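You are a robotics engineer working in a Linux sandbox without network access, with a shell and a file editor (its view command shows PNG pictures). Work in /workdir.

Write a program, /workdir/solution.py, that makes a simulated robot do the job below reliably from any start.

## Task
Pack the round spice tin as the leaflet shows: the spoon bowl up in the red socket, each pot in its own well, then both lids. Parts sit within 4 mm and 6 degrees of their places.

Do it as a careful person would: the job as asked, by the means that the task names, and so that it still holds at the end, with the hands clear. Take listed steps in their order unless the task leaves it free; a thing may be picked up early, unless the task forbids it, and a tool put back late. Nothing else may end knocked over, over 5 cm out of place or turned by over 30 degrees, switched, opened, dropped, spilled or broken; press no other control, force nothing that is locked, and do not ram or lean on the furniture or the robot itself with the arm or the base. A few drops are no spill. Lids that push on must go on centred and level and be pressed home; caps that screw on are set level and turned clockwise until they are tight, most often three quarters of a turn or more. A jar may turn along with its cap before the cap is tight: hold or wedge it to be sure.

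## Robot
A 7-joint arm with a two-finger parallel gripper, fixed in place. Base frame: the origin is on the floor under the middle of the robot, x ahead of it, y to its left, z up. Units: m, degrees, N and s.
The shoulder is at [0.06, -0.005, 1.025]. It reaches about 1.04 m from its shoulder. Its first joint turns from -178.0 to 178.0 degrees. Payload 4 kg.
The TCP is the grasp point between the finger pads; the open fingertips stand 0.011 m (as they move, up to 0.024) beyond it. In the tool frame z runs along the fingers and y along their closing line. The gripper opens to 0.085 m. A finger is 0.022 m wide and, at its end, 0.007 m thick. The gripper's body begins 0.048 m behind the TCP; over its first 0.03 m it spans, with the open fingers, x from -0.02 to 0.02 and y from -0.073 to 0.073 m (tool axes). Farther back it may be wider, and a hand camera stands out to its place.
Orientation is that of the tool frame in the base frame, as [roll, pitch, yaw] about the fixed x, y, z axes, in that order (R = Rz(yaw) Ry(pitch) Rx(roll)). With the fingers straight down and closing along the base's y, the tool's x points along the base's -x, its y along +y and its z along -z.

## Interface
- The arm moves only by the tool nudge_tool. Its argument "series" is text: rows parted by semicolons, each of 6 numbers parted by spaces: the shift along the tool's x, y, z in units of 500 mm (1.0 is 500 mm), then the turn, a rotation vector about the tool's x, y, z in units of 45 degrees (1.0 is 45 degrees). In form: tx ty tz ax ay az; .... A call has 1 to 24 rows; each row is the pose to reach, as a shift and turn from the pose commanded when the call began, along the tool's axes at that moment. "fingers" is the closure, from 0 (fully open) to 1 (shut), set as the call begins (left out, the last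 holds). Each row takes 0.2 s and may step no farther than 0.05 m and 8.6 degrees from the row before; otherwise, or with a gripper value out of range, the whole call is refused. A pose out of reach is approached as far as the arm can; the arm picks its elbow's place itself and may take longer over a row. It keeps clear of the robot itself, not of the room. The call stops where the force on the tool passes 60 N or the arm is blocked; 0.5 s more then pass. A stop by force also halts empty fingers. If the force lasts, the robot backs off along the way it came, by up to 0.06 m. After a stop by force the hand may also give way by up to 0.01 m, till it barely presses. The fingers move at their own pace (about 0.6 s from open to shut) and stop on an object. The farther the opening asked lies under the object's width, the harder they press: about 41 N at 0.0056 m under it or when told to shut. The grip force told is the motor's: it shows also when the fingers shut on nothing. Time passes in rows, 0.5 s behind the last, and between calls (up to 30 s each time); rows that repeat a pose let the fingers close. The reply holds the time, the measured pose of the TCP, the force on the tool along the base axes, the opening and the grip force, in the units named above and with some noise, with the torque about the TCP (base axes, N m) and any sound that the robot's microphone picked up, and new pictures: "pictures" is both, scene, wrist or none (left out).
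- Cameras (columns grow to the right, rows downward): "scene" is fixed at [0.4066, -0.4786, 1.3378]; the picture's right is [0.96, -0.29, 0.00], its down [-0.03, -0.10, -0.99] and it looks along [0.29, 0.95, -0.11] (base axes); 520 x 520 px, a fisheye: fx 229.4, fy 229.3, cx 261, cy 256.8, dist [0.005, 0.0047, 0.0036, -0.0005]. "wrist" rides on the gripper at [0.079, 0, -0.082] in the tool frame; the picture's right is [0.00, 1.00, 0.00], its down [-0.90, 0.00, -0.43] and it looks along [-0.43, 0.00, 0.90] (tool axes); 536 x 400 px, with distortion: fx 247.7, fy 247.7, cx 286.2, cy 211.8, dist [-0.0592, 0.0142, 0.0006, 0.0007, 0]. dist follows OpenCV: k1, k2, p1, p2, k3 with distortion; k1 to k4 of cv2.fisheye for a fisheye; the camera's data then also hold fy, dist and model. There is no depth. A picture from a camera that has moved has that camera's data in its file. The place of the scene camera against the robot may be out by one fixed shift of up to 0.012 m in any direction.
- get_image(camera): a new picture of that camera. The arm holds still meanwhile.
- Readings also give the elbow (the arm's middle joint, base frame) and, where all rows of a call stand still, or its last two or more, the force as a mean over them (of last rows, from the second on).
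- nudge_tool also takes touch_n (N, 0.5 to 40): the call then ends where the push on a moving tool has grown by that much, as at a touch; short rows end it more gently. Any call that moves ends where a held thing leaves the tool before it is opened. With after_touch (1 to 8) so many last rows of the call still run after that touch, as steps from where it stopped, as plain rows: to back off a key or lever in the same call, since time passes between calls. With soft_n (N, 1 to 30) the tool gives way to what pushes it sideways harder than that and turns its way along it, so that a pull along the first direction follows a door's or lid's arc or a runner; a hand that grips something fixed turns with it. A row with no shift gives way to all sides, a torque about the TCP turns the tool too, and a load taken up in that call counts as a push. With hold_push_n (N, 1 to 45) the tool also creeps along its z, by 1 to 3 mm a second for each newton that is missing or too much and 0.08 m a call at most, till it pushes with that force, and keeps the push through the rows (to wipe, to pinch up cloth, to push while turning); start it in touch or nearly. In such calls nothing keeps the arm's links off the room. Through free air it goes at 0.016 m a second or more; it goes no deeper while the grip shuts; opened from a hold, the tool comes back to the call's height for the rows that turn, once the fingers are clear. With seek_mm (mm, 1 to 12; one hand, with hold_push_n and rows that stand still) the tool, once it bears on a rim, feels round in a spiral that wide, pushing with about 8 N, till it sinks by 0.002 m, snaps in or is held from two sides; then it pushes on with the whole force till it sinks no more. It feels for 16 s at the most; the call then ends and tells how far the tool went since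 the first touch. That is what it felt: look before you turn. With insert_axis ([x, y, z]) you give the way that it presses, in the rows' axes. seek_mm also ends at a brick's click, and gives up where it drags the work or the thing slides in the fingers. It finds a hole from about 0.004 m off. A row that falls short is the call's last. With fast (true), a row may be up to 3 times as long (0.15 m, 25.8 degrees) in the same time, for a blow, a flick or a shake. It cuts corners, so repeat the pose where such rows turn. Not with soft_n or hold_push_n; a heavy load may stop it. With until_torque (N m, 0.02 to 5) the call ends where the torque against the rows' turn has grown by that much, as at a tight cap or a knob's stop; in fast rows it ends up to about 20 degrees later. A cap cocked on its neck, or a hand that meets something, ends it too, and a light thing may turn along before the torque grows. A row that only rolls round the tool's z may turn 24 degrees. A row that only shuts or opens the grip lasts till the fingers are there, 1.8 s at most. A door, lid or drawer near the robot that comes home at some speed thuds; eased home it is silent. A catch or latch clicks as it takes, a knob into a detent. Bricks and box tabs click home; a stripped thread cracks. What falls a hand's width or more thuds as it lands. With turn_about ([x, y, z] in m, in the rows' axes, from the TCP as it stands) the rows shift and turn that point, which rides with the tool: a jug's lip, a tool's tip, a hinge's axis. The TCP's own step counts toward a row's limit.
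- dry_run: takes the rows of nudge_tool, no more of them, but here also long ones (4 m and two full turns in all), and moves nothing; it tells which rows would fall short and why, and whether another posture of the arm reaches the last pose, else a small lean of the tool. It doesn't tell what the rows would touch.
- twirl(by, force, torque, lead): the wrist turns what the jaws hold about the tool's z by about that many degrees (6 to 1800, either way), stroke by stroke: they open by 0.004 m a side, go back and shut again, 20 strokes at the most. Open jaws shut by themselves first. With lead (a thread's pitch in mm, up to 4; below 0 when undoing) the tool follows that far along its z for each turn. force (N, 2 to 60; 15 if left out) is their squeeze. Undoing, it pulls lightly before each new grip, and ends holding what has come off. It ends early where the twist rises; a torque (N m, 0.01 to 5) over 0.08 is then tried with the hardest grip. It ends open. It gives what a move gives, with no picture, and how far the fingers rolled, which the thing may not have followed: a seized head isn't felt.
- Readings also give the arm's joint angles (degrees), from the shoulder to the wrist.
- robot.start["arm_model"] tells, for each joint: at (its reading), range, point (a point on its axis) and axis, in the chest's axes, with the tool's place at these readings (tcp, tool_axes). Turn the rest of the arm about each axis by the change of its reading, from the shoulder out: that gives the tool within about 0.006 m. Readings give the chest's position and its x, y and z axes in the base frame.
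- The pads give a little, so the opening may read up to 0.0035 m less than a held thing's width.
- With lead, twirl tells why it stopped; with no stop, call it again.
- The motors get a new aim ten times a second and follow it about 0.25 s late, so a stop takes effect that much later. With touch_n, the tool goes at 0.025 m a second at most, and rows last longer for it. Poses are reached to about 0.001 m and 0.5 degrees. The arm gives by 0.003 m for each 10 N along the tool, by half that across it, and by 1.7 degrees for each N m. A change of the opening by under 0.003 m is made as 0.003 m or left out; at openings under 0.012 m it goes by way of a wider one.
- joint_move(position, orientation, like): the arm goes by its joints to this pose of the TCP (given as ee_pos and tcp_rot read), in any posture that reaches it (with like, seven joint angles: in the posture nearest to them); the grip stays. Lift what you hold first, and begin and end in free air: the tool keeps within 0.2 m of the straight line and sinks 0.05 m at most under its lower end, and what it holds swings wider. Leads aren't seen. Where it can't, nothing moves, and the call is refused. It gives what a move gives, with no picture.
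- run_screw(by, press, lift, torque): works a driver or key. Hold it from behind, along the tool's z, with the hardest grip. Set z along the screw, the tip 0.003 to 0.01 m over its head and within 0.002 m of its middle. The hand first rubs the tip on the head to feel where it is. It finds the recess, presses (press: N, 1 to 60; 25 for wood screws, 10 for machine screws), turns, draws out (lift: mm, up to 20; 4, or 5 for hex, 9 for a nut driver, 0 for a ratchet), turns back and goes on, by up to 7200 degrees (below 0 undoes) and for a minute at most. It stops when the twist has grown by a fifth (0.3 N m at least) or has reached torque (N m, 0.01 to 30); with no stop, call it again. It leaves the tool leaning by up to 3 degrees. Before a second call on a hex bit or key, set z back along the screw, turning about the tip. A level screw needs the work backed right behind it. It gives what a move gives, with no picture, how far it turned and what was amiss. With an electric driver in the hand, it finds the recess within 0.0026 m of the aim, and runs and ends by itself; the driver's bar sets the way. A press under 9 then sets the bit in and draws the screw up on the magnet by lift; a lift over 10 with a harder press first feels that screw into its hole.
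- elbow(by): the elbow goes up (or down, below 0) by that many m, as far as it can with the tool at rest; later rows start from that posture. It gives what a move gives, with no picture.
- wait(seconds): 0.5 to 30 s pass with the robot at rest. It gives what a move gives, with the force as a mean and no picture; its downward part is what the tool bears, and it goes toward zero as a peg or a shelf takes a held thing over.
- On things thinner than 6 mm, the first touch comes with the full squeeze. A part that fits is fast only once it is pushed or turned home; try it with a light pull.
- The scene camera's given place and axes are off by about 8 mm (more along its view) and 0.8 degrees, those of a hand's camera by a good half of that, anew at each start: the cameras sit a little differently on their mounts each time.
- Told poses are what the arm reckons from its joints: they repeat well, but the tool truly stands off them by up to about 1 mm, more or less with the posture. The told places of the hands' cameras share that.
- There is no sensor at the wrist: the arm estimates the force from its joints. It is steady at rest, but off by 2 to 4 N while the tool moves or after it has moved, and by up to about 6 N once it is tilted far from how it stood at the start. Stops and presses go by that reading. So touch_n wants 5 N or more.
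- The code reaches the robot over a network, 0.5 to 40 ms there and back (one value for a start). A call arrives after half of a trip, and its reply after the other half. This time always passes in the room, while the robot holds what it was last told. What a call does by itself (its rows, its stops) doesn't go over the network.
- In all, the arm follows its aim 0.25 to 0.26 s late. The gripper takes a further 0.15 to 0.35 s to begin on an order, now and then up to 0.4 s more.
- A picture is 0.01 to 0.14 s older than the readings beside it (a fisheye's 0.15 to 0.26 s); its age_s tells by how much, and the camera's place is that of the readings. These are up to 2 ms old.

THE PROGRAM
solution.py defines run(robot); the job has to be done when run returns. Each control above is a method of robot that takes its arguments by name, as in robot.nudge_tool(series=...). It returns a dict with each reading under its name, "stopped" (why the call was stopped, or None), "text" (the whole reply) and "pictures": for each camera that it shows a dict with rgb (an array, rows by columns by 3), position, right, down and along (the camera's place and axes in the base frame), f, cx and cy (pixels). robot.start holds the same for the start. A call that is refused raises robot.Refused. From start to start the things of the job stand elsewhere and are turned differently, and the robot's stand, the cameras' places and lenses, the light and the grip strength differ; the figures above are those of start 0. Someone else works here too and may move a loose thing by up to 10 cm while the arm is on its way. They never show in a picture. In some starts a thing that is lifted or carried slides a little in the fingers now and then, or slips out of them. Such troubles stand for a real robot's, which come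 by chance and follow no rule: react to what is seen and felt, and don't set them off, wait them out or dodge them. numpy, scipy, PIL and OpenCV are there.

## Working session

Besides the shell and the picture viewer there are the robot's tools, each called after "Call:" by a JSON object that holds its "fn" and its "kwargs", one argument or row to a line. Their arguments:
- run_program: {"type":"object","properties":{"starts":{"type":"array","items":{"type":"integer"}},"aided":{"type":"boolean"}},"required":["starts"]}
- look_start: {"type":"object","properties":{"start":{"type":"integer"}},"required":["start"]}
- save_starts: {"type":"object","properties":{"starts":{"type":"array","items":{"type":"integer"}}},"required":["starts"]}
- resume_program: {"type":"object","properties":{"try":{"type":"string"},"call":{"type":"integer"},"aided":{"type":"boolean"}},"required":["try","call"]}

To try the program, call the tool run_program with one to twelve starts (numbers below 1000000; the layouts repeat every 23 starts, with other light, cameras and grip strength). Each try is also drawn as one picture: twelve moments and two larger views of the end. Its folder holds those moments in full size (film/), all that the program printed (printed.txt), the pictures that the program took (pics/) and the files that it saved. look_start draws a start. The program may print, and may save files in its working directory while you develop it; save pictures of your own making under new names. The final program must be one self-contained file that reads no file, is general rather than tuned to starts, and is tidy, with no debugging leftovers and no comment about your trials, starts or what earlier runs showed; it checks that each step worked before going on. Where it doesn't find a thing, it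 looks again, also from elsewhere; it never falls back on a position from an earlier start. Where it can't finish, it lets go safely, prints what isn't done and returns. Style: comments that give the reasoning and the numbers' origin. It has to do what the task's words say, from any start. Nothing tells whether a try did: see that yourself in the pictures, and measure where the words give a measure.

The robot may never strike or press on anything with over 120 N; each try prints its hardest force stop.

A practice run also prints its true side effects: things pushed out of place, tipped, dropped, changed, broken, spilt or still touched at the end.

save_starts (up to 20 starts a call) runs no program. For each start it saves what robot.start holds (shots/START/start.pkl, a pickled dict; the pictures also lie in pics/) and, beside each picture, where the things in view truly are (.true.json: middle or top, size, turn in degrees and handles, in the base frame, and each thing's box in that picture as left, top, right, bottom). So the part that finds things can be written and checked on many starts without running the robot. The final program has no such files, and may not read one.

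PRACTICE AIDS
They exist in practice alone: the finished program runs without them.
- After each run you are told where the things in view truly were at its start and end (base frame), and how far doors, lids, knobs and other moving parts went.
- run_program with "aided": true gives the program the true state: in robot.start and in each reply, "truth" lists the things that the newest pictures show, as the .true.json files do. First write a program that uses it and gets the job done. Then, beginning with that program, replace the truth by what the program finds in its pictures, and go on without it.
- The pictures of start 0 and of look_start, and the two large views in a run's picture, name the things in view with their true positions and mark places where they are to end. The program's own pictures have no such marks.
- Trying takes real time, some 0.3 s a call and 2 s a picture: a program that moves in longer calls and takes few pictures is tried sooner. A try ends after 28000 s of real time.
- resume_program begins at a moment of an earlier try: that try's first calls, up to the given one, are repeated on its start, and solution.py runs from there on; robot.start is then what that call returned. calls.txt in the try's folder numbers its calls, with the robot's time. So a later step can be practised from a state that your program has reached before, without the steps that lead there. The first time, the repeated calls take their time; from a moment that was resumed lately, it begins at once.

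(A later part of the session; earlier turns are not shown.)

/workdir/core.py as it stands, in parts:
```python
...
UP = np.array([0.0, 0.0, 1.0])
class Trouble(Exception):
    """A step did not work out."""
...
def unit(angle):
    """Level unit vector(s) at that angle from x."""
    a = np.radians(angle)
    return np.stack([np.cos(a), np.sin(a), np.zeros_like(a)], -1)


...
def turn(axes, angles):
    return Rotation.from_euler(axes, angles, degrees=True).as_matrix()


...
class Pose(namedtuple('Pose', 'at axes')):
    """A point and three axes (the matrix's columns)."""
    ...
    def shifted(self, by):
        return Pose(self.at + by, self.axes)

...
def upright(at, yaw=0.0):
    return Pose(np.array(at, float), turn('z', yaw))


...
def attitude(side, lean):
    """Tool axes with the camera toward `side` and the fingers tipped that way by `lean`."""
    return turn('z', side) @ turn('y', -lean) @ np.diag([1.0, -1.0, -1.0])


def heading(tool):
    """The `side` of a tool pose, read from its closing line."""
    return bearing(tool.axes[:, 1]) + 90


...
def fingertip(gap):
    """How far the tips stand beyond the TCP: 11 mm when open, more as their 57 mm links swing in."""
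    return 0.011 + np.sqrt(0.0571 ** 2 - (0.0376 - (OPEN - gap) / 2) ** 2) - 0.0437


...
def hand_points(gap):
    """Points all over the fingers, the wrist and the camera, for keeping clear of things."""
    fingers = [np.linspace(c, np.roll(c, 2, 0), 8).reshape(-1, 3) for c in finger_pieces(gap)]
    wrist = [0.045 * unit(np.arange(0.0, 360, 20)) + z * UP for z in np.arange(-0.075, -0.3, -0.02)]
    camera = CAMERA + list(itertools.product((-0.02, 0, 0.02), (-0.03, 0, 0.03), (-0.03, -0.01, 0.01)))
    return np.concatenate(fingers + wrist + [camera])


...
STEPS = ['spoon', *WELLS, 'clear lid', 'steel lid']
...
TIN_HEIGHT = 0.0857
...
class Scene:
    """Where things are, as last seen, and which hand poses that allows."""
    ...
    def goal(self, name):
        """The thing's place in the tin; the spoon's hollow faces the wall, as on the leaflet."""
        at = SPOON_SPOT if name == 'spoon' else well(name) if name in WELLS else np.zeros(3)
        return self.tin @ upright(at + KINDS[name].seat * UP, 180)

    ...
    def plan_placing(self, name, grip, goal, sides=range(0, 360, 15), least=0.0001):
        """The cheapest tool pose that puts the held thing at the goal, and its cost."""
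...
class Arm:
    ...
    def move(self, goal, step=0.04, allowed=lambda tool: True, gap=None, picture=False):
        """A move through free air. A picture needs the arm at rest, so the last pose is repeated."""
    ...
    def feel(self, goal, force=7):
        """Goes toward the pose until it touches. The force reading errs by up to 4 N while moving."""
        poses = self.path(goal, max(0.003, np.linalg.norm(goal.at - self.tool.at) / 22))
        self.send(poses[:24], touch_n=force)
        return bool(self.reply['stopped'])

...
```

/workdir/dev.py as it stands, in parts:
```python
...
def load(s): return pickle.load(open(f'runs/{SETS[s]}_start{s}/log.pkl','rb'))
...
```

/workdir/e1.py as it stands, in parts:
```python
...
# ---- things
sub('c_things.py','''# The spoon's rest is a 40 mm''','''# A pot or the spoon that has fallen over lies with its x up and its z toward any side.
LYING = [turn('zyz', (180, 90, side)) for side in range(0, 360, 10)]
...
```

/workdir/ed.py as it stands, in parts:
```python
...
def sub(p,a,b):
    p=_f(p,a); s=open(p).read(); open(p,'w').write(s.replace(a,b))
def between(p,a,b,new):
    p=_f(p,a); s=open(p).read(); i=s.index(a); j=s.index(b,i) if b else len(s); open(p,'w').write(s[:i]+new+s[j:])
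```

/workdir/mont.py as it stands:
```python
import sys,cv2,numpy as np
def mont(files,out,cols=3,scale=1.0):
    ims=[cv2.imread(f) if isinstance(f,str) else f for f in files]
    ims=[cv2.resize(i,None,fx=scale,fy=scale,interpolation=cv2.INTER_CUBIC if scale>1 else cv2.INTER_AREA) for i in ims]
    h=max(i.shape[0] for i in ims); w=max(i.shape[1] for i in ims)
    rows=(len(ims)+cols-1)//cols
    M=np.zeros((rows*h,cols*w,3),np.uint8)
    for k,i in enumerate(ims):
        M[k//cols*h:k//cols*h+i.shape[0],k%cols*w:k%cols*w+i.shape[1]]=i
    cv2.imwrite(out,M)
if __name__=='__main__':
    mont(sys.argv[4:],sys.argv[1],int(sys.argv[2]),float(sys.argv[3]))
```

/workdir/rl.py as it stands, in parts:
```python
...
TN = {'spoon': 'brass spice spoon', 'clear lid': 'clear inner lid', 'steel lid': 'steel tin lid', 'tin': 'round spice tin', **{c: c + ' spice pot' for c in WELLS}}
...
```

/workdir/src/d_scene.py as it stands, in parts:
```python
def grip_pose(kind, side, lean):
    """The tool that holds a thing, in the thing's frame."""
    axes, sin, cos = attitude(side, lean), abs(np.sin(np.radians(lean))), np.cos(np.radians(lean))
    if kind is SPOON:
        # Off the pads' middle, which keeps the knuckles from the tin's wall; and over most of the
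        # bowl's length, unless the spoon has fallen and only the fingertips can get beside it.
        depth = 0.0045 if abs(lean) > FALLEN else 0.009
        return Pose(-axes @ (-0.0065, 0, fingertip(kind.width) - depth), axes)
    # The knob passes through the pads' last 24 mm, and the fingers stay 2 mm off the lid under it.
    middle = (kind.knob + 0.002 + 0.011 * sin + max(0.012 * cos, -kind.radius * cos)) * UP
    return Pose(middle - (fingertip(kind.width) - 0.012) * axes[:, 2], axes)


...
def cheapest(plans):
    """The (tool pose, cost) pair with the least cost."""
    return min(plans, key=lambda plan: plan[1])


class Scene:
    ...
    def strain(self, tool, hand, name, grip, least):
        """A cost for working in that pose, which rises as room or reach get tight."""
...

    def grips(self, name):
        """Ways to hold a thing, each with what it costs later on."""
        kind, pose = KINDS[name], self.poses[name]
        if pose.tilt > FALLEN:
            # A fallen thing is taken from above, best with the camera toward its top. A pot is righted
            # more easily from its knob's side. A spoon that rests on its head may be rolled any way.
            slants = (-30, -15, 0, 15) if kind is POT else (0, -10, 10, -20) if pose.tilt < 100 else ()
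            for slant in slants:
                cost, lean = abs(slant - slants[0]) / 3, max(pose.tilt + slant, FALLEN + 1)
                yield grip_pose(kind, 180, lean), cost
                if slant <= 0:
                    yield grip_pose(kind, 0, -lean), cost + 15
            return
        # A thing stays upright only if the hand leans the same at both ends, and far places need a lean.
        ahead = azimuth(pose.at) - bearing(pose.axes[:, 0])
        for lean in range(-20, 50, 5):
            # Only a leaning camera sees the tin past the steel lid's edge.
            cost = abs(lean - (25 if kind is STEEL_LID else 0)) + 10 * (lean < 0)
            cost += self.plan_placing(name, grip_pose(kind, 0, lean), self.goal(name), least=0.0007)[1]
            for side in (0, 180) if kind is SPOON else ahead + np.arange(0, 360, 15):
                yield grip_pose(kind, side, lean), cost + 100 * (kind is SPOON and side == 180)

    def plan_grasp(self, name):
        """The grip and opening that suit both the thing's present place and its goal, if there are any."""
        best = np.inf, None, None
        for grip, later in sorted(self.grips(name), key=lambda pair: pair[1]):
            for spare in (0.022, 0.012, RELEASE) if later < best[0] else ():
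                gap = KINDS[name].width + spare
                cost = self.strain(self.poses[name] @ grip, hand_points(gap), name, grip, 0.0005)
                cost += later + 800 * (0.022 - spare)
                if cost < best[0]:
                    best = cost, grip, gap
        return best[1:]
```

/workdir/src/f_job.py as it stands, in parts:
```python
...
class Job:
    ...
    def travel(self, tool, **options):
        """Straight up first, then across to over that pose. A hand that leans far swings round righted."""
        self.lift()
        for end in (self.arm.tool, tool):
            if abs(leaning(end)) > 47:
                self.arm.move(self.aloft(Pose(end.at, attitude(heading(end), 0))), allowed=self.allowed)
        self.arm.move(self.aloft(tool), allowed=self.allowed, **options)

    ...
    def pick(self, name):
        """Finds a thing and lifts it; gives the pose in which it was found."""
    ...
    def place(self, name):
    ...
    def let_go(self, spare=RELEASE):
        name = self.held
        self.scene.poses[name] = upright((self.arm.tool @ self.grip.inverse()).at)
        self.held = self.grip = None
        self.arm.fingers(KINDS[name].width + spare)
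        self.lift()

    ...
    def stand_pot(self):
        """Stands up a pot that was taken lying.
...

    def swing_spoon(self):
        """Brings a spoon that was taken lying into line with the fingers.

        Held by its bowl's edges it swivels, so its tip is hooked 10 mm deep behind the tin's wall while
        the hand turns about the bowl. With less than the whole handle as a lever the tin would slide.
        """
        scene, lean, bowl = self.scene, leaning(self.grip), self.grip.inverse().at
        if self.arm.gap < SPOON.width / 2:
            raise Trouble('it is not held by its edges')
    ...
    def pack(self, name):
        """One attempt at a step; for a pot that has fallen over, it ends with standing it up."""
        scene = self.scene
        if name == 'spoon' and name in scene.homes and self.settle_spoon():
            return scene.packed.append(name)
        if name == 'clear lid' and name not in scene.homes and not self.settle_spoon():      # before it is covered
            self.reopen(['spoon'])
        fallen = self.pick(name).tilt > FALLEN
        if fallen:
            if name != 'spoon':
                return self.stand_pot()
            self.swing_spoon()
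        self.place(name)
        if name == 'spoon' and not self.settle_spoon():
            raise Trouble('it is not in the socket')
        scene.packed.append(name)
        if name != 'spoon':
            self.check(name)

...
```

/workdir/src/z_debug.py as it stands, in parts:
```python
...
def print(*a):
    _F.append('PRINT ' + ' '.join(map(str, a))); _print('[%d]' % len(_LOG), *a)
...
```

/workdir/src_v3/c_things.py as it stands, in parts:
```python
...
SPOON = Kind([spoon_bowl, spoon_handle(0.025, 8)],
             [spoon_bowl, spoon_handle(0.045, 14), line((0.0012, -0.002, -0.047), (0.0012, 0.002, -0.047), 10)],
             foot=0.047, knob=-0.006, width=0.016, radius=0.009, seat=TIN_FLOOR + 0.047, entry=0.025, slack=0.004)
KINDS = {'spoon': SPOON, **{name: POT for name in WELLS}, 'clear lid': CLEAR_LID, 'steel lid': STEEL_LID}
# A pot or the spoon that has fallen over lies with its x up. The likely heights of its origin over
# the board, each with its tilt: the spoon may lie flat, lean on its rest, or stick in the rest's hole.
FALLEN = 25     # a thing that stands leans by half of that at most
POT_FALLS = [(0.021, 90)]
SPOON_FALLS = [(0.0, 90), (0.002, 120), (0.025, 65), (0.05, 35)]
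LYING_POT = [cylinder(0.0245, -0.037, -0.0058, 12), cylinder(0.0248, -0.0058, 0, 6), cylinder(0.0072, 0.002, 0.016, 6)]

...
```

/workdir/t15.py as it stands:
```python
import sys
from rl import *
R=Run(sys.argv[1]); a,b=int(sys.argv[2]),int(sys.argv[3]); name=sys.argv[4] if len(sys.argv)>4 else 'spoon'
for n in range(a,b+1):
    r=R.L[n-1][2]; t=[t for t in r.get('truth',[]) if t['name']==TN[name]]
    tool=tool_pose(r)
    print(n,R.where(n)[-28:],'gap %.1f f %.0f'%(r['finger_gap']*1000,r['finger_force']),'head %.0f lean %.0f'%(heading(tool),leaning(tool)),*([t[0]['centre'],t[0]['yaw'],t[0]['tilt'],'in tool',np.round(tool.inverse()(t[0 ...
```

```bash
cd /workdir && cat > /tmp/e.py <<'E'
from ed import *
between('d_scene.py','''    def grips(self, name):''','''        # A thing stays upright only''','''    def on_ground(self, name):
        """Whether that is the spoon with its bowl down, where the fingers would ride over the bowl."""
        return name == 'spoon' and self.poses[name].at[2] < self.board + 0.016

    def grips(self, name):
        """Ways to hold a thing, each with what it costs later on."""
        kind, pose = KINDS[name], self.poses[name]
        if self.on_ground(name):
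            for side, slant in itertools.product((180, 0), (0, 15, -15, 30, -30)):
                axes = attitude(side, (90 + slant) * (1 if side else -1))
                yield Pose(HANDLE_MIDDLE - (fingertip(HANDLE_WIDTH) - 0.003) * axes[:, 2], axes), abs(slant)
            return
        if pose.tilt > FALLEN:
            # A fallen thing is taken from above, best with the camera toward its top. A pot is
            # righted more easily from its knob's side.
            slants = (0, -10, 10, -20) if kind is SPOON else (-30, -15, 0, 15)
            for slant in slants:
                cost, lean = abs(slant - slants[0]) / 3, max(pose.tilt + slant, FALLEN + 1)
                yield grip_pose(kind, 180, lean), cost
                if slant <= 0:
                    yield grip_pose(kind, 0, -lean), cost + 15
            return
''')
sub('d_scene.py','''                gap = KINDS[name].width + spare
''','''                gap = spare + (HANDLE_WIDTH if self.on_ground(name) else KINDS[name].width)
''')
between('c_things.py','''        # Off the pads' middle''','''    # The knob passes''','''        # Off the pads' middle, which keeps the knuckles from the tin's wall; and over most of the bowl.
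        return Pose(-axes @ (-0.0065, 0, fingertip(kind.width) - 0.009), axes)
''')
sub('c_things.py','''the spoon may lie flat, lean on its rest, or stick in the rest's hole.''','''the spoon may lie flat, lean or lie on its rest, or stick in its hole.''')
sub('c_things.py','''SPOON_FALLS = [(0.0, 90), (0.002, 120), (0.025, 65), (0.05, 35)]
''','''SPOON_FALLS = [(0.0, 90), (0.002, 120), (0.025, 65), (0.025, 90), (0.05, 35)]
HANDLE_MIDDLE, HANDLE_WIDTH = np.array([0, 0, -0.028]), 0.006
''')
sub('f_job.py','''    def swing_spoon(self):''','''    def lay_spoon(self):
        """Lays a spoon that was taken by its handle on top of its rest, with the bowl standing out."""
        scene, grips = self.scene, (self.grip, grip_pose(SPOON, 180, 90))
        spots = [scene.rest @ Pose(0.03 * unit(side), turn('zyz', (180, 90, side))) for side in (0.0, 90.0, 180.0, 270.0)]
        spot, cost = cheapest((spot, sum(scene.strain(spot.shifted(0.005 * UP) @ grip, hand_points(0.028), 'spoon',
                                                      grip, 0.0005) for grip in grips)) for spot in spots)
        if cost == np.inf:
            raise Trouble('there is no room or reach for the hand')
        self.travel(spot @ self.grip)
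        self.arm.move(spot.shifted(0.015 * UP) @ self.grip, step=0.025)
        self.arm.feel(spot.shifted(-0.005 * UP) @ self.grip)
        self.let_go(0)

    def swing_spoon(self):''')
between('f_job.py','''        fallen = self.pick(name).tilt > FALLEN''','''        self.place(name)''','''        found = self.pick(name)
        if found.tilt > FALLEN:
            if name != 'spoon':
                return self.stand_pot()
            if found.at[2] < scene.board + 0.016:
                return self.lay_spoon()
            self.swing_spoon()
''')
E
PYTHONPATH=. python /tmp/e.py && ./mk.sh x_spoon.py
```

```text
1376 core.py
```

Call:
{"fn": "run_program", "kwargs": {
  "starts": [9,13,4],
  "aided": true
}}

```text
start 9: the program ran to its end; ended at 485 s after 149 calls; force stops 0; side effects: none; picture: runs/023_start9/film.png
truly, at the start (base frame, m): round spice tin middle [0.568, 0.174, 0.832], turned -90.0 degrees; white spice pot middle [0.642, 0.329, 0.816], turned -90.0 degrees; yellow spice pot middle [0.518, 0.022, 0.816], turned -90.0 degrees; red spice pot middle [0.474, 0.432, 0.816], turned -170.0 degrees; green spice pot middle [0.471, 0.324, 0.816], turned -81.0 degrees; brown spice pot middle [0.638, 0.406, 0.816], turned -90.0 degrees; black spice pot middle [0.724, 0.069, 0.807], turned -159.0 degrees; orange spice pot middle [0.568, 0.401, 0.816], turned -90.0 degrees; clear inner lid middle [0.568, 0.554, 0.798], turned -90.0 degrees; steel tin lid middle [0.552, -0.219, 0.807], turned -92.0 degrees; long blue board middle [0.568, 0.194, 0.784], turned -90.0 degrees; spoon rest middle [0.618, 0.022, 0.8], turned -90.0 degrees
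truly, at the end (base frame, m): round spice tin middle [0.559, 0.204, 0.832], turned -91.0 degrees; yellow spice pot middle [0.518, 0.022, 0.816], turned -90.0 degrees; red spice pot middle [0.474, 0.432, 0.816], turned -170.0 degrees; green spice pot middle [0.471, 0.324, 0.816], turned -81.0 degrees; brown spice pot middle [0.638, 0.406, 0.816], turned -90.0 degrees; black spice pot middle [0.724, 0.069, 0.807], turned -159.0 degrees; orange spice pot middle [0.568, 0.401, 0.816], turned -90.0 degrees; brass spice spoon middle [0.573, 0.019, 0.802], turned 90.0 degrees; clear inner lid middle [0.568, 0.554, 0.798], turned -90.0 degrees; steel tin lid middle [0.552, -0.219, 0.807], turned -92.0 degrees; spoon rest middle [0.62, 0.022, 0.8], turned -90.0 degrees; long blue board middle [0.568, 0.194, 0.784], turned -90.0 degrees; sponge middle [0.78, -0.16, 0.796]; teaspoon middle [0.795, -0.01, 0.787], turned -8.0 degrees; foil sachet middle [0.809, 0.11, 0.784], turned -99.0 degrees; dial middle [0.93, -0.135, 0.828], turned to 0.0 degrees (shut 0.0, open 355.0)
truly, parts that move: dial turns from 0 (shut) to 355 (open) degrees: 0 at the start, 0 to 0 on the way, 0 at the end
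[30] RES 0  attempts 1 x 0.0 y -0.1 tilt 3 yaw -1 tin [0.568, 0.219]
[40] fell [0.586, 0.021, 0.806] 121
[85] spoon it did not swing round in the fingers
[100] spoon there was no room or reach for the hand
[116] spoon there was no room or reach for the hand
[132] spoon there was no room or reach for the hand
[148] spoon there was no room or reach for the hand
[149] RES 1  attempts 0 x -95.0 y 185.5 tilt 67 yaw -179 tin [0.559, 0.204]

start 13: the program ran to its end; ended at 605 s after 173 calls; force stops 0; side effects: none; picture: runs/023_start13/film.png
truly, at the start (base frame, m): round spice tin middle [0.568, 0.224, 0.832], turned -90.0 degrees; white spice pot middle [0.642, 0.379, 0.816], turned -90.0 degrees; yellow spice pot middle [0.673, 0.087, 0.816], turned 7.0 degrees; red spice pot middle [0.471, 0.454, 0.816], turned 60.0 degrees; green spice pot middle [0.47, 0.365, 0.816], turned -176.0 degrees; brown spice pot middle [0.638, 0.456, 0.816], turned -90.0 degrees; black spice pot middle [0.568, 0.374, 0.816], turned -90.0 degrees; orange spice pot middle [0.568, 0.451, 0.816], turned -90.0 degrees; brass spice spoon middle [0.618, 0.071, 0.822], turned -90.0 degrees; clear inner lid middle [0.568, 0.604, 0.798], turned -90.0 degrees; steel tin lid middle [0.529, -0.095, 0.807], turned 129.0 degrees
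truly, at the end (base frame, m): round spice tin middle [0.562, 0.194, 0.832], turned -90.0 degrees; white spice pot middle [0.642, 0.379, 0.816], turned -90.0 degrees; yellow spice pot middle [0.673, 0.087, 0.816], turned 7.0 degrees; red spice pot middle [0.471, 0.454, 0.816], turned 60.0 degrees; green spice pot middle [0.47, 0.365, 0.816], turned -176.0 degrees; brown spice pot middle [0.638, 0.456, 0.816], turned -90.0 degrees; black spice pot middle [0.568, 0.374, 0.816], turned -90.0 degrees; orange spice pot middle [0.568, 0.451, 0.816], turned -90.0 degrees; clear inner lid middle [0.568, 0.604, 0.798], turned -90.0 degrees; steel tin lid middle [0.529, -0.095, 0.807], turned 129.0 degrees; spice leaflet middle [0.78, 0.44, 0.913], turned -90.0 degrees; long blue board middle [0.568, 0.244, 0.784], turned -90.0 degrees
[30] RES 0  attempts 1 x 1.3 y -1.5 tilt 0 yaw 0 tin [0.562, 0.194]
[40] fell [0.613, 0.07, 0.821] 16
[62] RES 1  attempts 1 x 1.5 y -0.6 tilt 2 yaw -90 tin [0.562, 0.194]
[72] fell [0.574, 0.063, 0.791] 88
[129] RES 2  attempts 2 x 0.5 y -2.1 tilt 0 yaw -3 tin [0.562, 0.194]
[139] fell [0.568, 0.06, 0.791] 90
[148] spoon there is no way there
[153] spoon there is no way there
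[158] spoon there is no way there
[163] spoon there is no way there
[168] spoon there is no way there
[173] spoon there is no way there
[173] RES 3  attempts 0 x -83.8 y 132.5 tilt 90 yaw 98 tin [0.562, 0.194]

start 4: the program ran to its end; ended at 442 s after 142 calls; force stops 0; side effects: none; picture: runs/023_start4/film.png
truly, at the start (base frame, m): round spice tin middle [0.668, 0.024, 0.832], turned -90.0 degrees; white spice pot middle [0.742, 0.179, 0.816], turned -90.0 degrees; yellow spice pot middle [0.568, -0.119, 0.816], turned 16.0 degrees; red spice pot middle [0.598, 0.256, 0.816], turned -90.0 degrees; green spice pot middle [0.594, 0.179, 0.816], turned -90.0 degrees; brown spice pot middle [0.738, 0.256, 0.816], turned -90.0 degrees; black spice pot middle [0.668, 0.174, 0.816], turned -90.0 degrees; orange spice pot middle [0.668, 0.251, 0.816], turned -90.0 degrees; brass spice spoon middle [0.718, -0.129, 0.822], turned -90.0 degrees; clear inner lid middle [0.668, 0.404, 0.798], turned -90.0 degrees; steel tin lid middle [0.644, -0.339, 0.807], turned -71.0 degrees; spoon rest middle [0.718, -0.128, 0.8], turned -90.0 degrees; long blue board middle [0.668, 0.044, 0.784], turned -90.0 degrees
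truly, at the end (base frame, m): round spice tin middle [0.668, 0.024, 0.832], turned -90.0 degrees; yellow spice pot middle [0.568, -0.119, 0.816], turned 16.0 degrees; red spice pot middle [0.598, 0.256, 0.816], turned -90.0 degrees; green spice pot middle [0.594, 0.179, 0.816], turned -90.0 degrees; brown spice pot middle [0.738, 0.256, 0.816], turned -90.0 degrees; orange spice pot middle [0.668, 0.251, 0.816], turned -90.0 degrees; brass spice spoon middle [0.564, -0.053, 0.79], turned 66.0 degrees; clear inner lid middle [0.668, 0.404, 0.798], turned -90.0 degrees; steel tin lid middle [0.644, -0.339, 0.807], turned -71.0 degrees; long blue board middle [0.668, 0.044, 0.784], turned -90.0 degrees; spoon rest middle [0.729, -0.122, 0.8], turned -100.0 degrees; foil sachet middle [0.909, -0.041, 0.784], turned -99.0 degrees
truly, parts that move: dial turns from 0 (shut) to 355 (open) degrees: 0 at the start, 0 to 0 on the way, 0 at the end
[29] RES 0  attempts 1 x 0.2 y 0.3 tilt 0 yaw -0 tin [0.668, 0.024]
[39] fell [0.683, -0.137, 0.805] 118
[54] spoon the fingers closed to 0.0 mm, not on its 16 mm
[67] spoon the fingers closed to 0.0 mm, not on its 16 mm
[80] spoon there was no room or reach for the hand
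[125] spoon it slipped out of the fingers
[141] spoon there was no room or reach for the hand
[142] RES 1  attempts 0 x 25.3 y 77.3 tilt 90 yaw 156 tin [0.668, 0.024]
```

```bash
cd /workdir && f(){ grep -E "PRINT|find |confirm spoon|plan_grasp|follow_load sp|grip>fingers|let_go>fingers|drag_spoon>feel" runs/$1/full.txt | awk '/PRINT fell/{p=1} p' | cut -c1-110 | sed 's/_until>//; s/ t[0-9.]* / /' | head -$2; }; f 023_start9 22; echo; f 023_start4 40; echo; f 023_start13 50 | tail -32
```

```text
PRINT fell [0.586, 0.021, 0.806] 121
   find spoon True [-0.9  1.1  0.3] tilt 124/121
   find spoon True [-1.3  0.9 -0.2] tilt 124/121
   plan_grasp spoon lean -90 twist -3 gap 0.028
   confirm spoon True [-1.2  0.9 -0.2] tilt 124/121
55 pick>grip>fingers [0.5812, 0.0214, 0.8298] gap6.8 F[-0.1, -1.9, 2.0]   
60 lay_spoon>let_go>fingers [0.6189, 0.025, 0.836] gap16.1 F[0.0, -0.6, 1.0]   
   find spoon True [-0.2  0.9 -0. ] tilt 91/90
   plan_grasp spoon lean 91 twist 84 gap 0.038
   confirm spoon True [-0.3  1.1 -0. ] tilt 91/90
72 pick>grip>fingers [0.6184, 0.0596, 0.8287] gap14.9 F[-0.2, 0.3, 0.1]   
   follow_load spoon False [  6.5  13.1 -21. ] tilt 15/99
PRINT spoon it did not swing round in the fingers
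88 recover>put_down>let_go>fingers [0.6238, 0.0215, 0.8355] gap30.1 F[-0.9, 0.3, 0.0]   
   find spoon True [0.9 1.1 0.9] tilt 64/62
   plan_grasp None
98 pick>drag_spoon>feel [0.598, 0.0218, 0.8404] gap0.0 F[-0.1, 0.6, 1.9] stopped in row 11: the 
PRINT spoon there was no room or reach for the hand
   find spoon True [0.7 1.5 0.1] tilt 67/66
   find spoon True [0.7 1.3 0.2] tilt 68/66
   plan_grasp None
114 pick>drag_spoon>feel [0.5847, 0.0205, 0.837] gap0.0 F[-0.3, 0.3, 1.6] stopped in row 11: the

PRINT fell [0.683, -0.137, 0.805] 118
   find spoon True [-0.3 -0.1 -0.7] tilt 119/118
   find spoon True [-0.5 -0.2 -0.3] tilt 119/118
   plan_grasp spoon lean -90 twist 34 gap 0.028
   confirm spoon True [-0.3 -0.3 -0.5] tilt 119/118
54 pick>grip>fingers [0.6815, -0.1381, 0.8292] gap0.0 F[-0.9, 0.0, 4.5]   
PRINT spoon the fingers closed to 0.0 mm, not on its 16 mm
   find spoon True [-0.4 -0.2  0.1] tilt 114/113
   plan_grasp spoon lean -75 twist 43 gap 0.028
   confirm spoon True [-0.4 -0.3  0.2] tilt 113/113
67 pick>grip>fingers [0.6807, -0.134, 0.8244] gap0.0 F[0.1, -0.1, 1.6]   
PRINT spoon the fingers closed to 0.0 mm, not on its 16 mm
   find spoon True [-1.  -0.1  0.1] tilt 91/90
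   plan_grasp None
78 pick>drag_spoon>feel [0.6713, -0.1384, 0.8177] gap0.0 F[0.6, 0.1, 0.4] stopped in row 12: the
PRINT spoon there was no room or reach for the hand
   find spoon True [-0.7 -0.8 -0.2] tilt 91/90
   find spoon True [-0.7 -0.5  0.1] tilt 91/90
   plan_grasp spoon lean -75 twist 52 gap 0.013
   confirm spoon True [-0.4 -0.5 -0.3] tilt 91/90
96 pick>grip>fingers [0.686, -0.1284, 0.815] gap6.5 F[-1.3, 2.0, 8.3]   
102 lay_spoon>let_go>fingers [0.7288, -0.1299, 0.8372] gap16.0 F[1.3, -0.2, 3.0]   
   find spoon True [-0.7 -0.3  0.1] tilt 91/90
   plan_grasp spoon lean 101 twist -87 gap 0.038
   confirm spoon True [-0.8 -0.4  0.1] tilt 91/90
115 pick>grip>fingers [0.7235, -0.1551, 0.8287] gap15.6 F[1.1, -0.7, 1.7]   
PRINT spoon it slipped out of the fingers
   find spoon True [-0.4  0.6  2.2] tilt 89/90
   find spoon True [0.1 0.3 2.8] tilt 84/90
   plan_grasp None
139 pick>drag_spoon>feel [0.5486, -0.0436, 0.8164] gap0.0 F[0.1, -0.3, 2.2] stopped in row 14: t
PRINT spoon there was no room or reach for the hand
PRINT RES 1  attempts 0 x 25.3 y 77.3 tilt 90 yaw 156 tin [0.668, 0.024]

PRINT RES 1  attempts 1 x 1.5 y -0.6 tilt 2 yaw -90 tin [0.562, 0.194]
PRINT fell [0.574, 0.063, 0.791] 88
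   find spoon True [-0.9 -1.   2.8] tilt 85/88
   find spoon True [-0.7 -0.7  2. ] tilt 87/88
   plan_grasp spoon lean 90 twist 84 gap 0.018
   confirm spoon True [-0.7 -0.6  1.9] tilt 87/88
87 pick>grip>fingers [0.5741, 0.0511, 0.8142] gap6.8 F[-2.3, -1.1, 2.3]   
93 lay_spoon>let_go>fingers [0.6186, 0.0693, 0.8354] gap16.0 F[-1.5, 0.7, 0.4]   
   find spoon True [ 0.3 -1.2  2.3] tilt 88/90
   plan_grasp spoon lean 88 twist -95 gap 0.038
   confirm spoon True [ 0.3 -1.3  2.3] tilt 88/90
106 pick>grip>fingers [0.6172, 0.0345, 0.8304] gap15.6 F[-0.3, -1.4, 0.0]   
   follow_load spoon True [-2.5 -0.6 -1.9] tilt 18/19
   follow_load spoon True [-1.7 -1.3 -2.9] tilt 0/1
   follow_load spoon True [-2.1 -0.7 -2.9] tilt 1/1
126 place>let_go>fingers [0.4884, 0.1941, 0.8631] gap23.2 F[-2.2, -1.8, 0.8]   
PRINT RES 2  attempts 2 x 0.5 y -2.1 tilt 0 yaw -3 tin [0.562, 0.194]
PRINT fell [0.568, 0.06, 0.791] 90
   find spoon False 
   find spoon True [320.6 771.4  17.1] tilt 38/90
PRINT spoon there is no way there
   find spoon True [320.4 771.2  16.9] tilt 38/90
PRINT spoon there is no way there
   find spoon True [320.4 771.4  17.1] tilt 38/90
PRINT spoon there is no way there
   find spoon True [320.6 772.8  17.2] tilt 37/90
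PRINT spoon there is no way there
   find spoon True [319.6 770.2  17.1] tilt 37/90
PRINT spoon there is no way there
   find spoon True [320.9 772.2  16.6] tilt 38/90
PRINT spoon there is no way there
PRINT RES 3  attempts 0 x -83.8 y 132.5 tilt 90 yaw 98 tin [0.562, 0.194]
```

```bash
cd /workdir && python t15.py 023_start9 73 85 | cut -c1-150; python t15.py 023_start4 116 125| cut -c1-150; python t15.py 023_start13 107 119| cut -c1-150; sed -n '/^142 /,/^147 /p' runs/023_start13/full.txt | cut -c1-120
```

```text
73 _until>pick>lift>move gap 14.9 f 43 head 90 lean -0 [0.618, 0.033, 0.944] -179.0 90 in tool [-25.8  -0.4  15.7]
74 on>locate_tin>look_down>move gap 14.9 f 43 head 24 lean 0 [0.447, 0.167, 0.988] 114.0 90 in tool [-25.7  -0.1  15. ]
75 _until>swing_spoon>move gap 14.9 f 43 head 60 lean -0 [0.52, 0.137, 0.944] 150.0 90 in tool [-25.6   0.5  15.1]
76 _until>swing_spoon>move gap 14.9 f 42 head 60 lean 60 [0.532, 0.159, 0.928] 150.0 30 in tool [-25.8   0.1  15.3]
77 _until>swing_spoon>move gap 14.9 f 43 head 60 lean 60 [0.532, 0.159, 0.889] 150.0 30 in tool [-25.6   0.1  14.8]
78 _until>swing_spoon>move gap 14.9 f 43 head 60 lean 60 [0.525, 0.144, 0.894] 151.0 29 in tool [-25.8   0.4  15.9]
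79 _until>swing_spoon>move gap 14.9 f 43 head 60 lean 45 [0.522, 0.141, 0.896] 150.0 39 in tool [-25.8   0.4  16.7]
80 _until>swing_spoon>move gap 14.9 f 43 head 60 lean 30 [0.521, 0.139, 0.898] 150.0 54 in tool [-25.9   0.2  18.1]
81 _until>swing_spoon>move gap 14.9 f 42 head 60 lean 15 [0.519, 0.137, 0.903] 150.0 69 in tool [-26.   -0.   17.9]
82 _until>swing_spoon>move gap 14.9 f 42 head 60 lean 0 [0.52, 0.135, 0.909] 150.0 84 in tool [-26.3   1.2  17.4]
83 _until>swing_spoon>move gap 14.9 f 43 head 60 lean -15 [0.519, 0.136, 0.914] 150.0 99 in tool [-25.7  -0.1  17.7]
84 _until>swing_spoon>lift>move gap 14.9 f 44 head 60 lean -15 [0.519, 0.136, 0.947] 150.0 99 in tool [-25.7   0.2  17.5]
85 _until>swing_spoon>move gap 14.9 f 43 head 60 lean -15 [0.535, 0.161, 0.947] 151.0 99 in tool [-26.2   0.9  17.5]
116 _until>pick>lift>move gap 15.6 f 26 head 261 lean 10 [0.727, -0.133, 0.944] -10.0 90 in tool [-25.1  -0.1  11.2]
117 on>locate_tin>look_down>move gap 14.8 f 25 head 2 lean 10 [0.554, 0.021, 0.973] 87.0 89 in tool [-24.9  -1.4  11.8]
118 _until>swing_spoon>move gap 14.8 f 26 head 30 lean 0 [0.591, -0.019, 0.946] 115.0 98 in tool [-24.5  -1.7  11.8]
119 _until>swing_spoon>move gap 14.8 f 26 head 30 lean 60 [0.61, -0.006, 0.93] 118.0 39 in tool [-24.2  -1.9  11.8]
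120 _until>swing_spoon>move gap 14.8 f 25 head 30 lean 60 [0.609, -0.007, 0.886] 118.0 39 in tool [-24.1  -1.2  11.3]
121 _until>swing_spoon>move gap 14.8 f 26 head 30 lean 60 [0.594, -0.016, 0.891] 123.0 17 in tool [-25.1  -1.9  19.1]
122 _until>swing_spoon>move gap 15.6 f 26 head 30 lean 45 [0.593, -0.017, 0.891] 126.0 15 in tool [-24.4  -1.8  24.7]
123 _until>swing_spoon>move gap 15.2 f 26 head 30 lean 30 [0.593, -0.015, 0.89] 129.0 16 in tool [-21.   -2.8  28.6]
124 _until>swing_spoon>move gap 4.9 f 23 head 30 lean 15 [0.592, -0.019, 0.887] -153.0 6 in tool [-21.1  -0.3  34.4]
125 _until>swing_spoon>move gap 0.0 f 20 head 30 lean 0 [0.565, -0.051, 0.79] 66.0 90 in tool [-54.   14.  134.5]
107 _until>pick>lift>move gap 15.6 f 23 head 270 lean -0 [0.618, 0.06, 0.941] 180.0 90 in tool [-25.2  -0.2  18. ]
108 on>locate_tin>look_down>move gap 15.6 f 24 head 22 lean -1 [0.439, 0.144, 0.985] -68.0 90 in tool [-25.2  -0.5  19. ]
109 _until>swing_spoon>move gap 15.6 f 24 head -15 lean 0 [0.467, 0.219, 0.94] -104.0 89 in tool [-25.3  -1.   18.3]
110 _until>swing_spoon>move gap 15.6 f 24 head -15 lean 60 [0.495, 0.211, 0.925] -105.0 30 in tool [-25.6   0.2  18.1]
111 _until>swing_spoon>move gap 15.6 f 24 head -15 lean 60 [0.494, 0.21, 0.887] -105.0 30 in tool [-25.8   0.   18.3]
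112 _until>swing_spoon>move gap 15.6 f 23 head -15 lean 60 [0.483, 0.216, 0.89] -105.0 19 in tool [-24.9  -0.7  21.3]
113 _until>swing_spoon>move gap 15.6 f 23 head -15 lean 45 [0.483, 0.214, 0.891] -105.0 19 in tool [-22.7   0.1  26.4]
114 _until>swing_spoon>move gap 15.6 f 24 head -15 lean 30 [0.483, 0.215, 0.889] -105.0 19 in tool [-19.7  -1.   30.3]
115 _until>swing_spoon>move gap 15.6 f 24 head -15 lean 15 [0.483, 0.215, 0.89] -106.0 18 in tool [-14.8  -0.9  33.4]
116 _until>swing_spoon>move gap 15.6 f 24 head -15 lean 0 [0.483, 0.216, 0.889] -106.0 19 in tool [-10.   -1.1  35.6]
117 _until>swing_spoon>move gap 15.6 f 24 head -15 lean -15 [0.483, 0.215, 0.889] -106.0 19 in tool [-5. -1. 36.]
118 _until>swing_spoon>lift>move gap 15.6 f 24 head -15 lean -15 [0.483, 0.215, 0.924] -106.0 19 in tool [-4.9 -1.  35.6]
119 _until>swing_spoon>move gap 15.6 f 24 head -15 lean -15 [0.512, 0.207, 0.923] -106.0 19 in tool [-5.2 -1.5 35.4]
142 _until>pick>locate>look_down>move t358.7 [0.5689, 0.0625, 0.9829] gap85.2 F[-0.3, -1.2, 0.0]   PIC
143 _until>pick>locate>move t363.2 [0.6064, 0.046, 0.9458] gap85.2 F[-2.5, -1.8, 0.5]   PIC
144 _until>pick>locate>move t369.0 [0.6027, 0.0726, 0.9441] gap85.2 F[-1.1, -1.2, 1.4]   
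145 _until>pick>locate>move t372.3 [0.5999, 0.0888, 0.9465] gap85.2 F[-2.1, 1.4, 0.0]   PIC
   find_fallen spoon None
   find spoon False 
146 _until>pick>locate>move t385.2 [0.5198, -0.1509, 1.1394] gap85.2 F[-0.9, 2.5, -0.8]   PIC
147 _until>pick>locate>move t387.6 [0.5209, 0.1211, 1.1396] gap85.2 F[-1.2, 1.6, -0.3]   PIC
```

```bash
cd /workdir && cat t7.py | head -40
```

```text
from rl import *
import json,time
for s in range(23):
    T={}
    for c in ('scene','wrist'):
        d=json.load(open(f'shots/{s}/pics/000_{c}.true.json')); d=d if isinstance(d,list) else d.get('things',d)
        T.update({t['name']:t for t in d})
    t=T[TN['tin']]; b=np.array(T['long blue board']['centre']) if 'long blue board' in T else np.array([round((t['centre'][0]-0.018)*20)/20+0.018,round((t['centre'][1]-0.024)*20)/20+0.044])
    sc=Scene(); sc.tin=upright(np.r_[t['centre'][:2],0.789+TIN_HEIGHT],t['yaw']-90); sc.leaflet=upright((b[0]+0.13,b[1]+0.19,0.78))
    sc.poses['spoon']=upright((b[0]+0.05,b[1]-0.172,0.84),0)
    sc.poses['yellow']=upright((b[0]-0.05,b[1]-0.172,0.8273),0)
    t0=time.time(); g,gap=sc.plan_grasp('spoon'); tl,c=sc.plan_placing('spoon',g,sc.goal('spoon'))
    t2,c2=cheapest(sc.plan_placing('spoon', grip_pose(SPOON, 0, lean), sc.goal('spoon')) for lean in (0,5,10))
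    print(s,'L%.0f drop %.1f tw %.0f>%.0f gap %.3f room %.1f | settle L%.0f drop %.1f'%(leaning(g),1000*((tl@g.inverse()).at-sc.goal('spoon').at)[2],twist(sc.poses['spoon']@g),twist(tl),gap,1000*sc.room(tl,hand_points(0.023),'spoon'),leaning(t2),1000*((t2@grip_pose(SPOON,0,leaning(t2)).inverse()).at-sc.goal('spoon').at)[2]),round(time.time()-t0,1))
```

```bash
cd /workdir && cat > t31.py <<'E'
from rl import *
import json,time
for s in range(23):
    T={}
    for c in ('scene','wrist'):
        d=json.load(open(f'shots/{s}/pics/000_{c}.true.json')); d=d if isinstance(d,list) else d.get('things',d)
        T.update({t['name']:t for t in d})
    t=T[TN['tin']]; b=np.array(T['long blue board']['centre']) if 'long blue board' in T else np.array([round((t['centre'][0]-0.018)*20)/20+0.018,round((t['centre'][1]-0.024)*20)/20+0.044])
    sc=Scene(); sc.tin=upright(np.r_[t['centre'][:2],0.789+TIN_HEIGHT],t['yaw']-90); sc.leaflet=upright((b[0]+0.13,b[1]+0.19,0.78))
    sc.rest=upright((b[0]+0.05,b[1]-0.172,0.811),0)
    for n in STEPS[1:]:
        if TN[n] in T: t=T[TN[n]]; sc.poses[n]=upright(np.array(t['centre'])+(KINDS[n].foot-t['size'][2]/2)*UP)
    out=''
    for pl in (-10,-15,-20,-25,-30):
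        g=grip_pose(SPOON,0,pl); tl,c=sc.plan_placing('spoon',g,sc.goal('spoon'))
        ok=[]
        for side in range(-180,180,15):
            spot=sc.rest@Pose(0.032*unit(float(side)),turn('zyz',(0,90,side)))   # dome down
            tool=spot@g; pts=tool(hand_points(0.028))
            if pts[:,2].min()>0.789 and sc.strain(tool,hand_points(0.028),'spoon',g,0.0005)<np.inf: ok.append(int(round(heading(tool)+180)%360-180))
        out+=' | L%d %s %d'%(pl,'--' if c==np.inf else 'ok',len(ok))+(str(ok) if pl==-20 else '')
    print(s,'yaw %.0f'%T[TN['tin']]['yaw'],out)
E
python t31.py
```

```text
0 yaw -90  | L-10 ok 0 | L-15 ok 0 | L-20 ok 0[] | L-25 -- 0 | L-30 -- 0
1 yaw -94  | L-10 ok 0 | L-15 ok 0 | L-20 ok 0[] | L-25 -- 0 | L-30 -- 0
2 yaw 86  | L-10 ok 0 | L-15 ok 0 | L-20 ok 0[] | L-25 -- 0 | L-30 -- 0
3 yaw 3  | L-10 ok 0 | L-15 ok 0 | L-20 ok 0[] | L-25 -- 0 | L-30 -- 0
4 yaw -90  | L-10 ok 0 | L-15 ok 0 | L-20 ok 0[] | L-25 -- 0 | L-30 -- 0
5 yaw -90  | L-10 ok 0 | L-15 ok 0 | L-20 ok 0[] | L-25 -- 0 | L-30 -- 0
6 yaw -90  | L-10 ok 0 | L-15 ok 0 | L-20 ok 0[] | L-25 -- 0 | L-30 -- 0
7 yaw -90  | L-10 ok 0 | L-15 ok 0 | L-20 ok 0[] | L-25 -- 0 | L-30 -- 0
8 yaw -90  | L-10 ok 0 | L-15 ok 0 | L-20 ok 0[] | L-25 -- 0 | L-30 -- 0
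9 yaw -90  | L-10 ok 0 | L-15 ok 0 | L-20 ok 0[] | L-25 -- 0 | L-30 -- 0
10 yaw -90  | L-10 ok 0 | L-15 ok 0 | L-20 ok 0[] | L-25 -- 0 | L-30 -- 0
11 yaw -90  | L-10 ok 0 | L-15 ok 0 | L-20 ok 0[] | L-25 -- 0 | L-30 -- 0
12 yaw -90  | L-10 ok 0 | L-15 ok 0 | L-20 ok 0[] | L-25 -- 0 | L-30 -- 0
13 yaw -90  | L-10 ok 0 | L-15 ok 0 | L-20 ok 0[] | L-25 -- 0 | L-30 -- 0
14 yaw -90  | L-10 ok 0 | L-15 ok 0 | L-20 ok 0[] | L-25 -- 0 | L-30 -- 0
15 yaw -90  | L-10 ok 0 | L-15 ok 0 | L-20 ok 0[] | L-25 -- 0 | L-30 -- 0
16 yaw -90  | L-10 ok 0 | L-15 ok 0 | L-20 ok 0[] | L-25 -- 0 | L-30 -- 0
17 yaw -90  | L-10 ok 0 | L-15 ok 0 | L-20 ok 0[] | L-25 -- 0 | L-30 -- 0
18 yaw -90  | L-10 ok 0 | L-15 ok 0 | L-20 ok 0[] | L-25 -- 0 | L-30 -- 0
19 yaw -90  | L-10 ok 0 | L-15 ok 0 | L-20 ok 0[] | L-25 -- 0 | L-30 -- 0
20 yaw -90  | L-10 ok 0 | L-15 ok 0 | L-20 ok 0[] | L-25 -- 0 | L-30 -- 0
21 yaw -90  | L-10 ok 0 | L-15 ok 0 | L-20 ok 0[] | L-25 -- 0 | L-30 -- 0
22 yaw 1  | L-10 ok 0 | L-15 ok 0 | L-20 ok 0[] | L-25 -- 0 | L-30 -- 0
```

```bash
cd /workdir && sed -i "s/turn('zyz',(0,90,side))/turn('zyz',(180,90,side))/" t31.py && python t31.py
```

```text
0 yaw -90  | L-10 ok 0 | L-15 ok 0 | L-20 ok 3[60, 75, 90] | L-25 -- 3 | L-30 -- 3
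1 yaw -94  | L-10 ok 0 | L-15 ok 0 | L-20 ok 0[] | L-25 -- 0 | L-30 -- 0
2 yaw 86  | L-10 ok 0 | L-15 ok 0 | L-20 ok 3[60, 75, 90] | L-25 -- 3 | L-30 -- 3
3 yaw 3  | L-10 ok 0 | L-15 ok 1 | L-20 ok 3[60, 75, 90] | L-25 -- 3 | L-30 -- 3
4 yaw -90  | L-10 ok 0 | L-15 ok 1 | L-20 ok 3[30, 45, 60] | L-25 -- 3 | L-30 -- 5
5 yaw -90  | L-10 ok 0 | L-15 ok 0 | L-20 ok 3[60, 75, 90] | L-25 -- 3 | L-30 -- 3
6 yaw -90  | L-10 ok 0 | L-15 ok 4 | L-20 ok 5[0, 15, 30, 45, 60] | L-25 -- 4 | L-30 -- 5
7 yaw -90  | L-10 ok 0 | L-15 ok 0 | L-20 ok 3[45, 60, 75] | L-25 -- 4 | L-30 -- 4
8 yaw -90  | L-10 ok 0 | L-15 ok 3 | L-20 ok 6[15, 30, 45, 60, 75, 90] | L-25 -- 6 | L-30 -- 6
9 yaw -90  | L-10 ok 0 | L-15 ok 3 | L-20 ok 3[60, 75, 90] | L-25 -- 3 | L-30 -- 3
10 yaw -90  | L-10 ok 0 | L-15 ok 0 | L-20 ok 3[45, 60, 75] | L-25 -- 3 | L-30 -- 4
11 yaw -90  | L-10 ok 0 | L-15 ok 3 | L-20 ok 3[45, 60, 75] | L-25 -- 4 | L-30 -- 5
12 yaw -90  | L-10 ok 0 | L-15 ok 0 | L-20 ok 2[60, 75] | L-25 -- 2 | L-30 -- 2
13 yaw -90  | L-10 ok 0 | L-15 ok 0 | L-20 ok 4[45, 60, 75, 90] | L-25 -- 5 | L-30 -- 6
14 yaw -90  | L-10 ok 0 | L-15 ok 1 | L-20 ok 1[15] | L-25 -- 1 | L-30 -- 1
15 yaw -90  | L-10 ok 0 | L-15 ok 0 | L-20 ok 2[60, 75] | L-25 -- 2 | L-30 -- 2
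16 yaw -90  | L-10 ok 0 | L-15 ok 1 | L-20 ok 4[45, 60, 75, 90] | L-25 -- 5 | L-30 -- 6
17 yaw -90  | L-10 ok 0 | L-15 ok 0 | L-20 ok 4[30, 45, 60, 75] | L-25 -- 4 | L-30 -- 4
18 yaw -90  | L-10 ok 0 | L-15 ok 1 | L-20 ok 3[45, 60, 75] | L-25 -- 3 | L-30 -- 4
19 yaw -90  | L-10 ok 0 | L-15 ok 0 | L-20 ok 2[75, 90] | L-25 -- 2 | L-30 -- 3
20 yaw -90  | L-10 ok 0 | L-15 ok 0 | L-20 ok 4[30, 45, 60, 75] | L-25 -- 4 | L-30 -- 4
21 yaw -90  | L-10 ok 0 | L-15 ok 1 | L-20 ok 3[45, 60, 75] | L-25 -- 3 | L-30 -- 4
22 yaw 1  | L-10 ok 0 | L-15 ok 0 | L-20 ok 1[60] | L-25 -- 1 | L-30 -- 3
```

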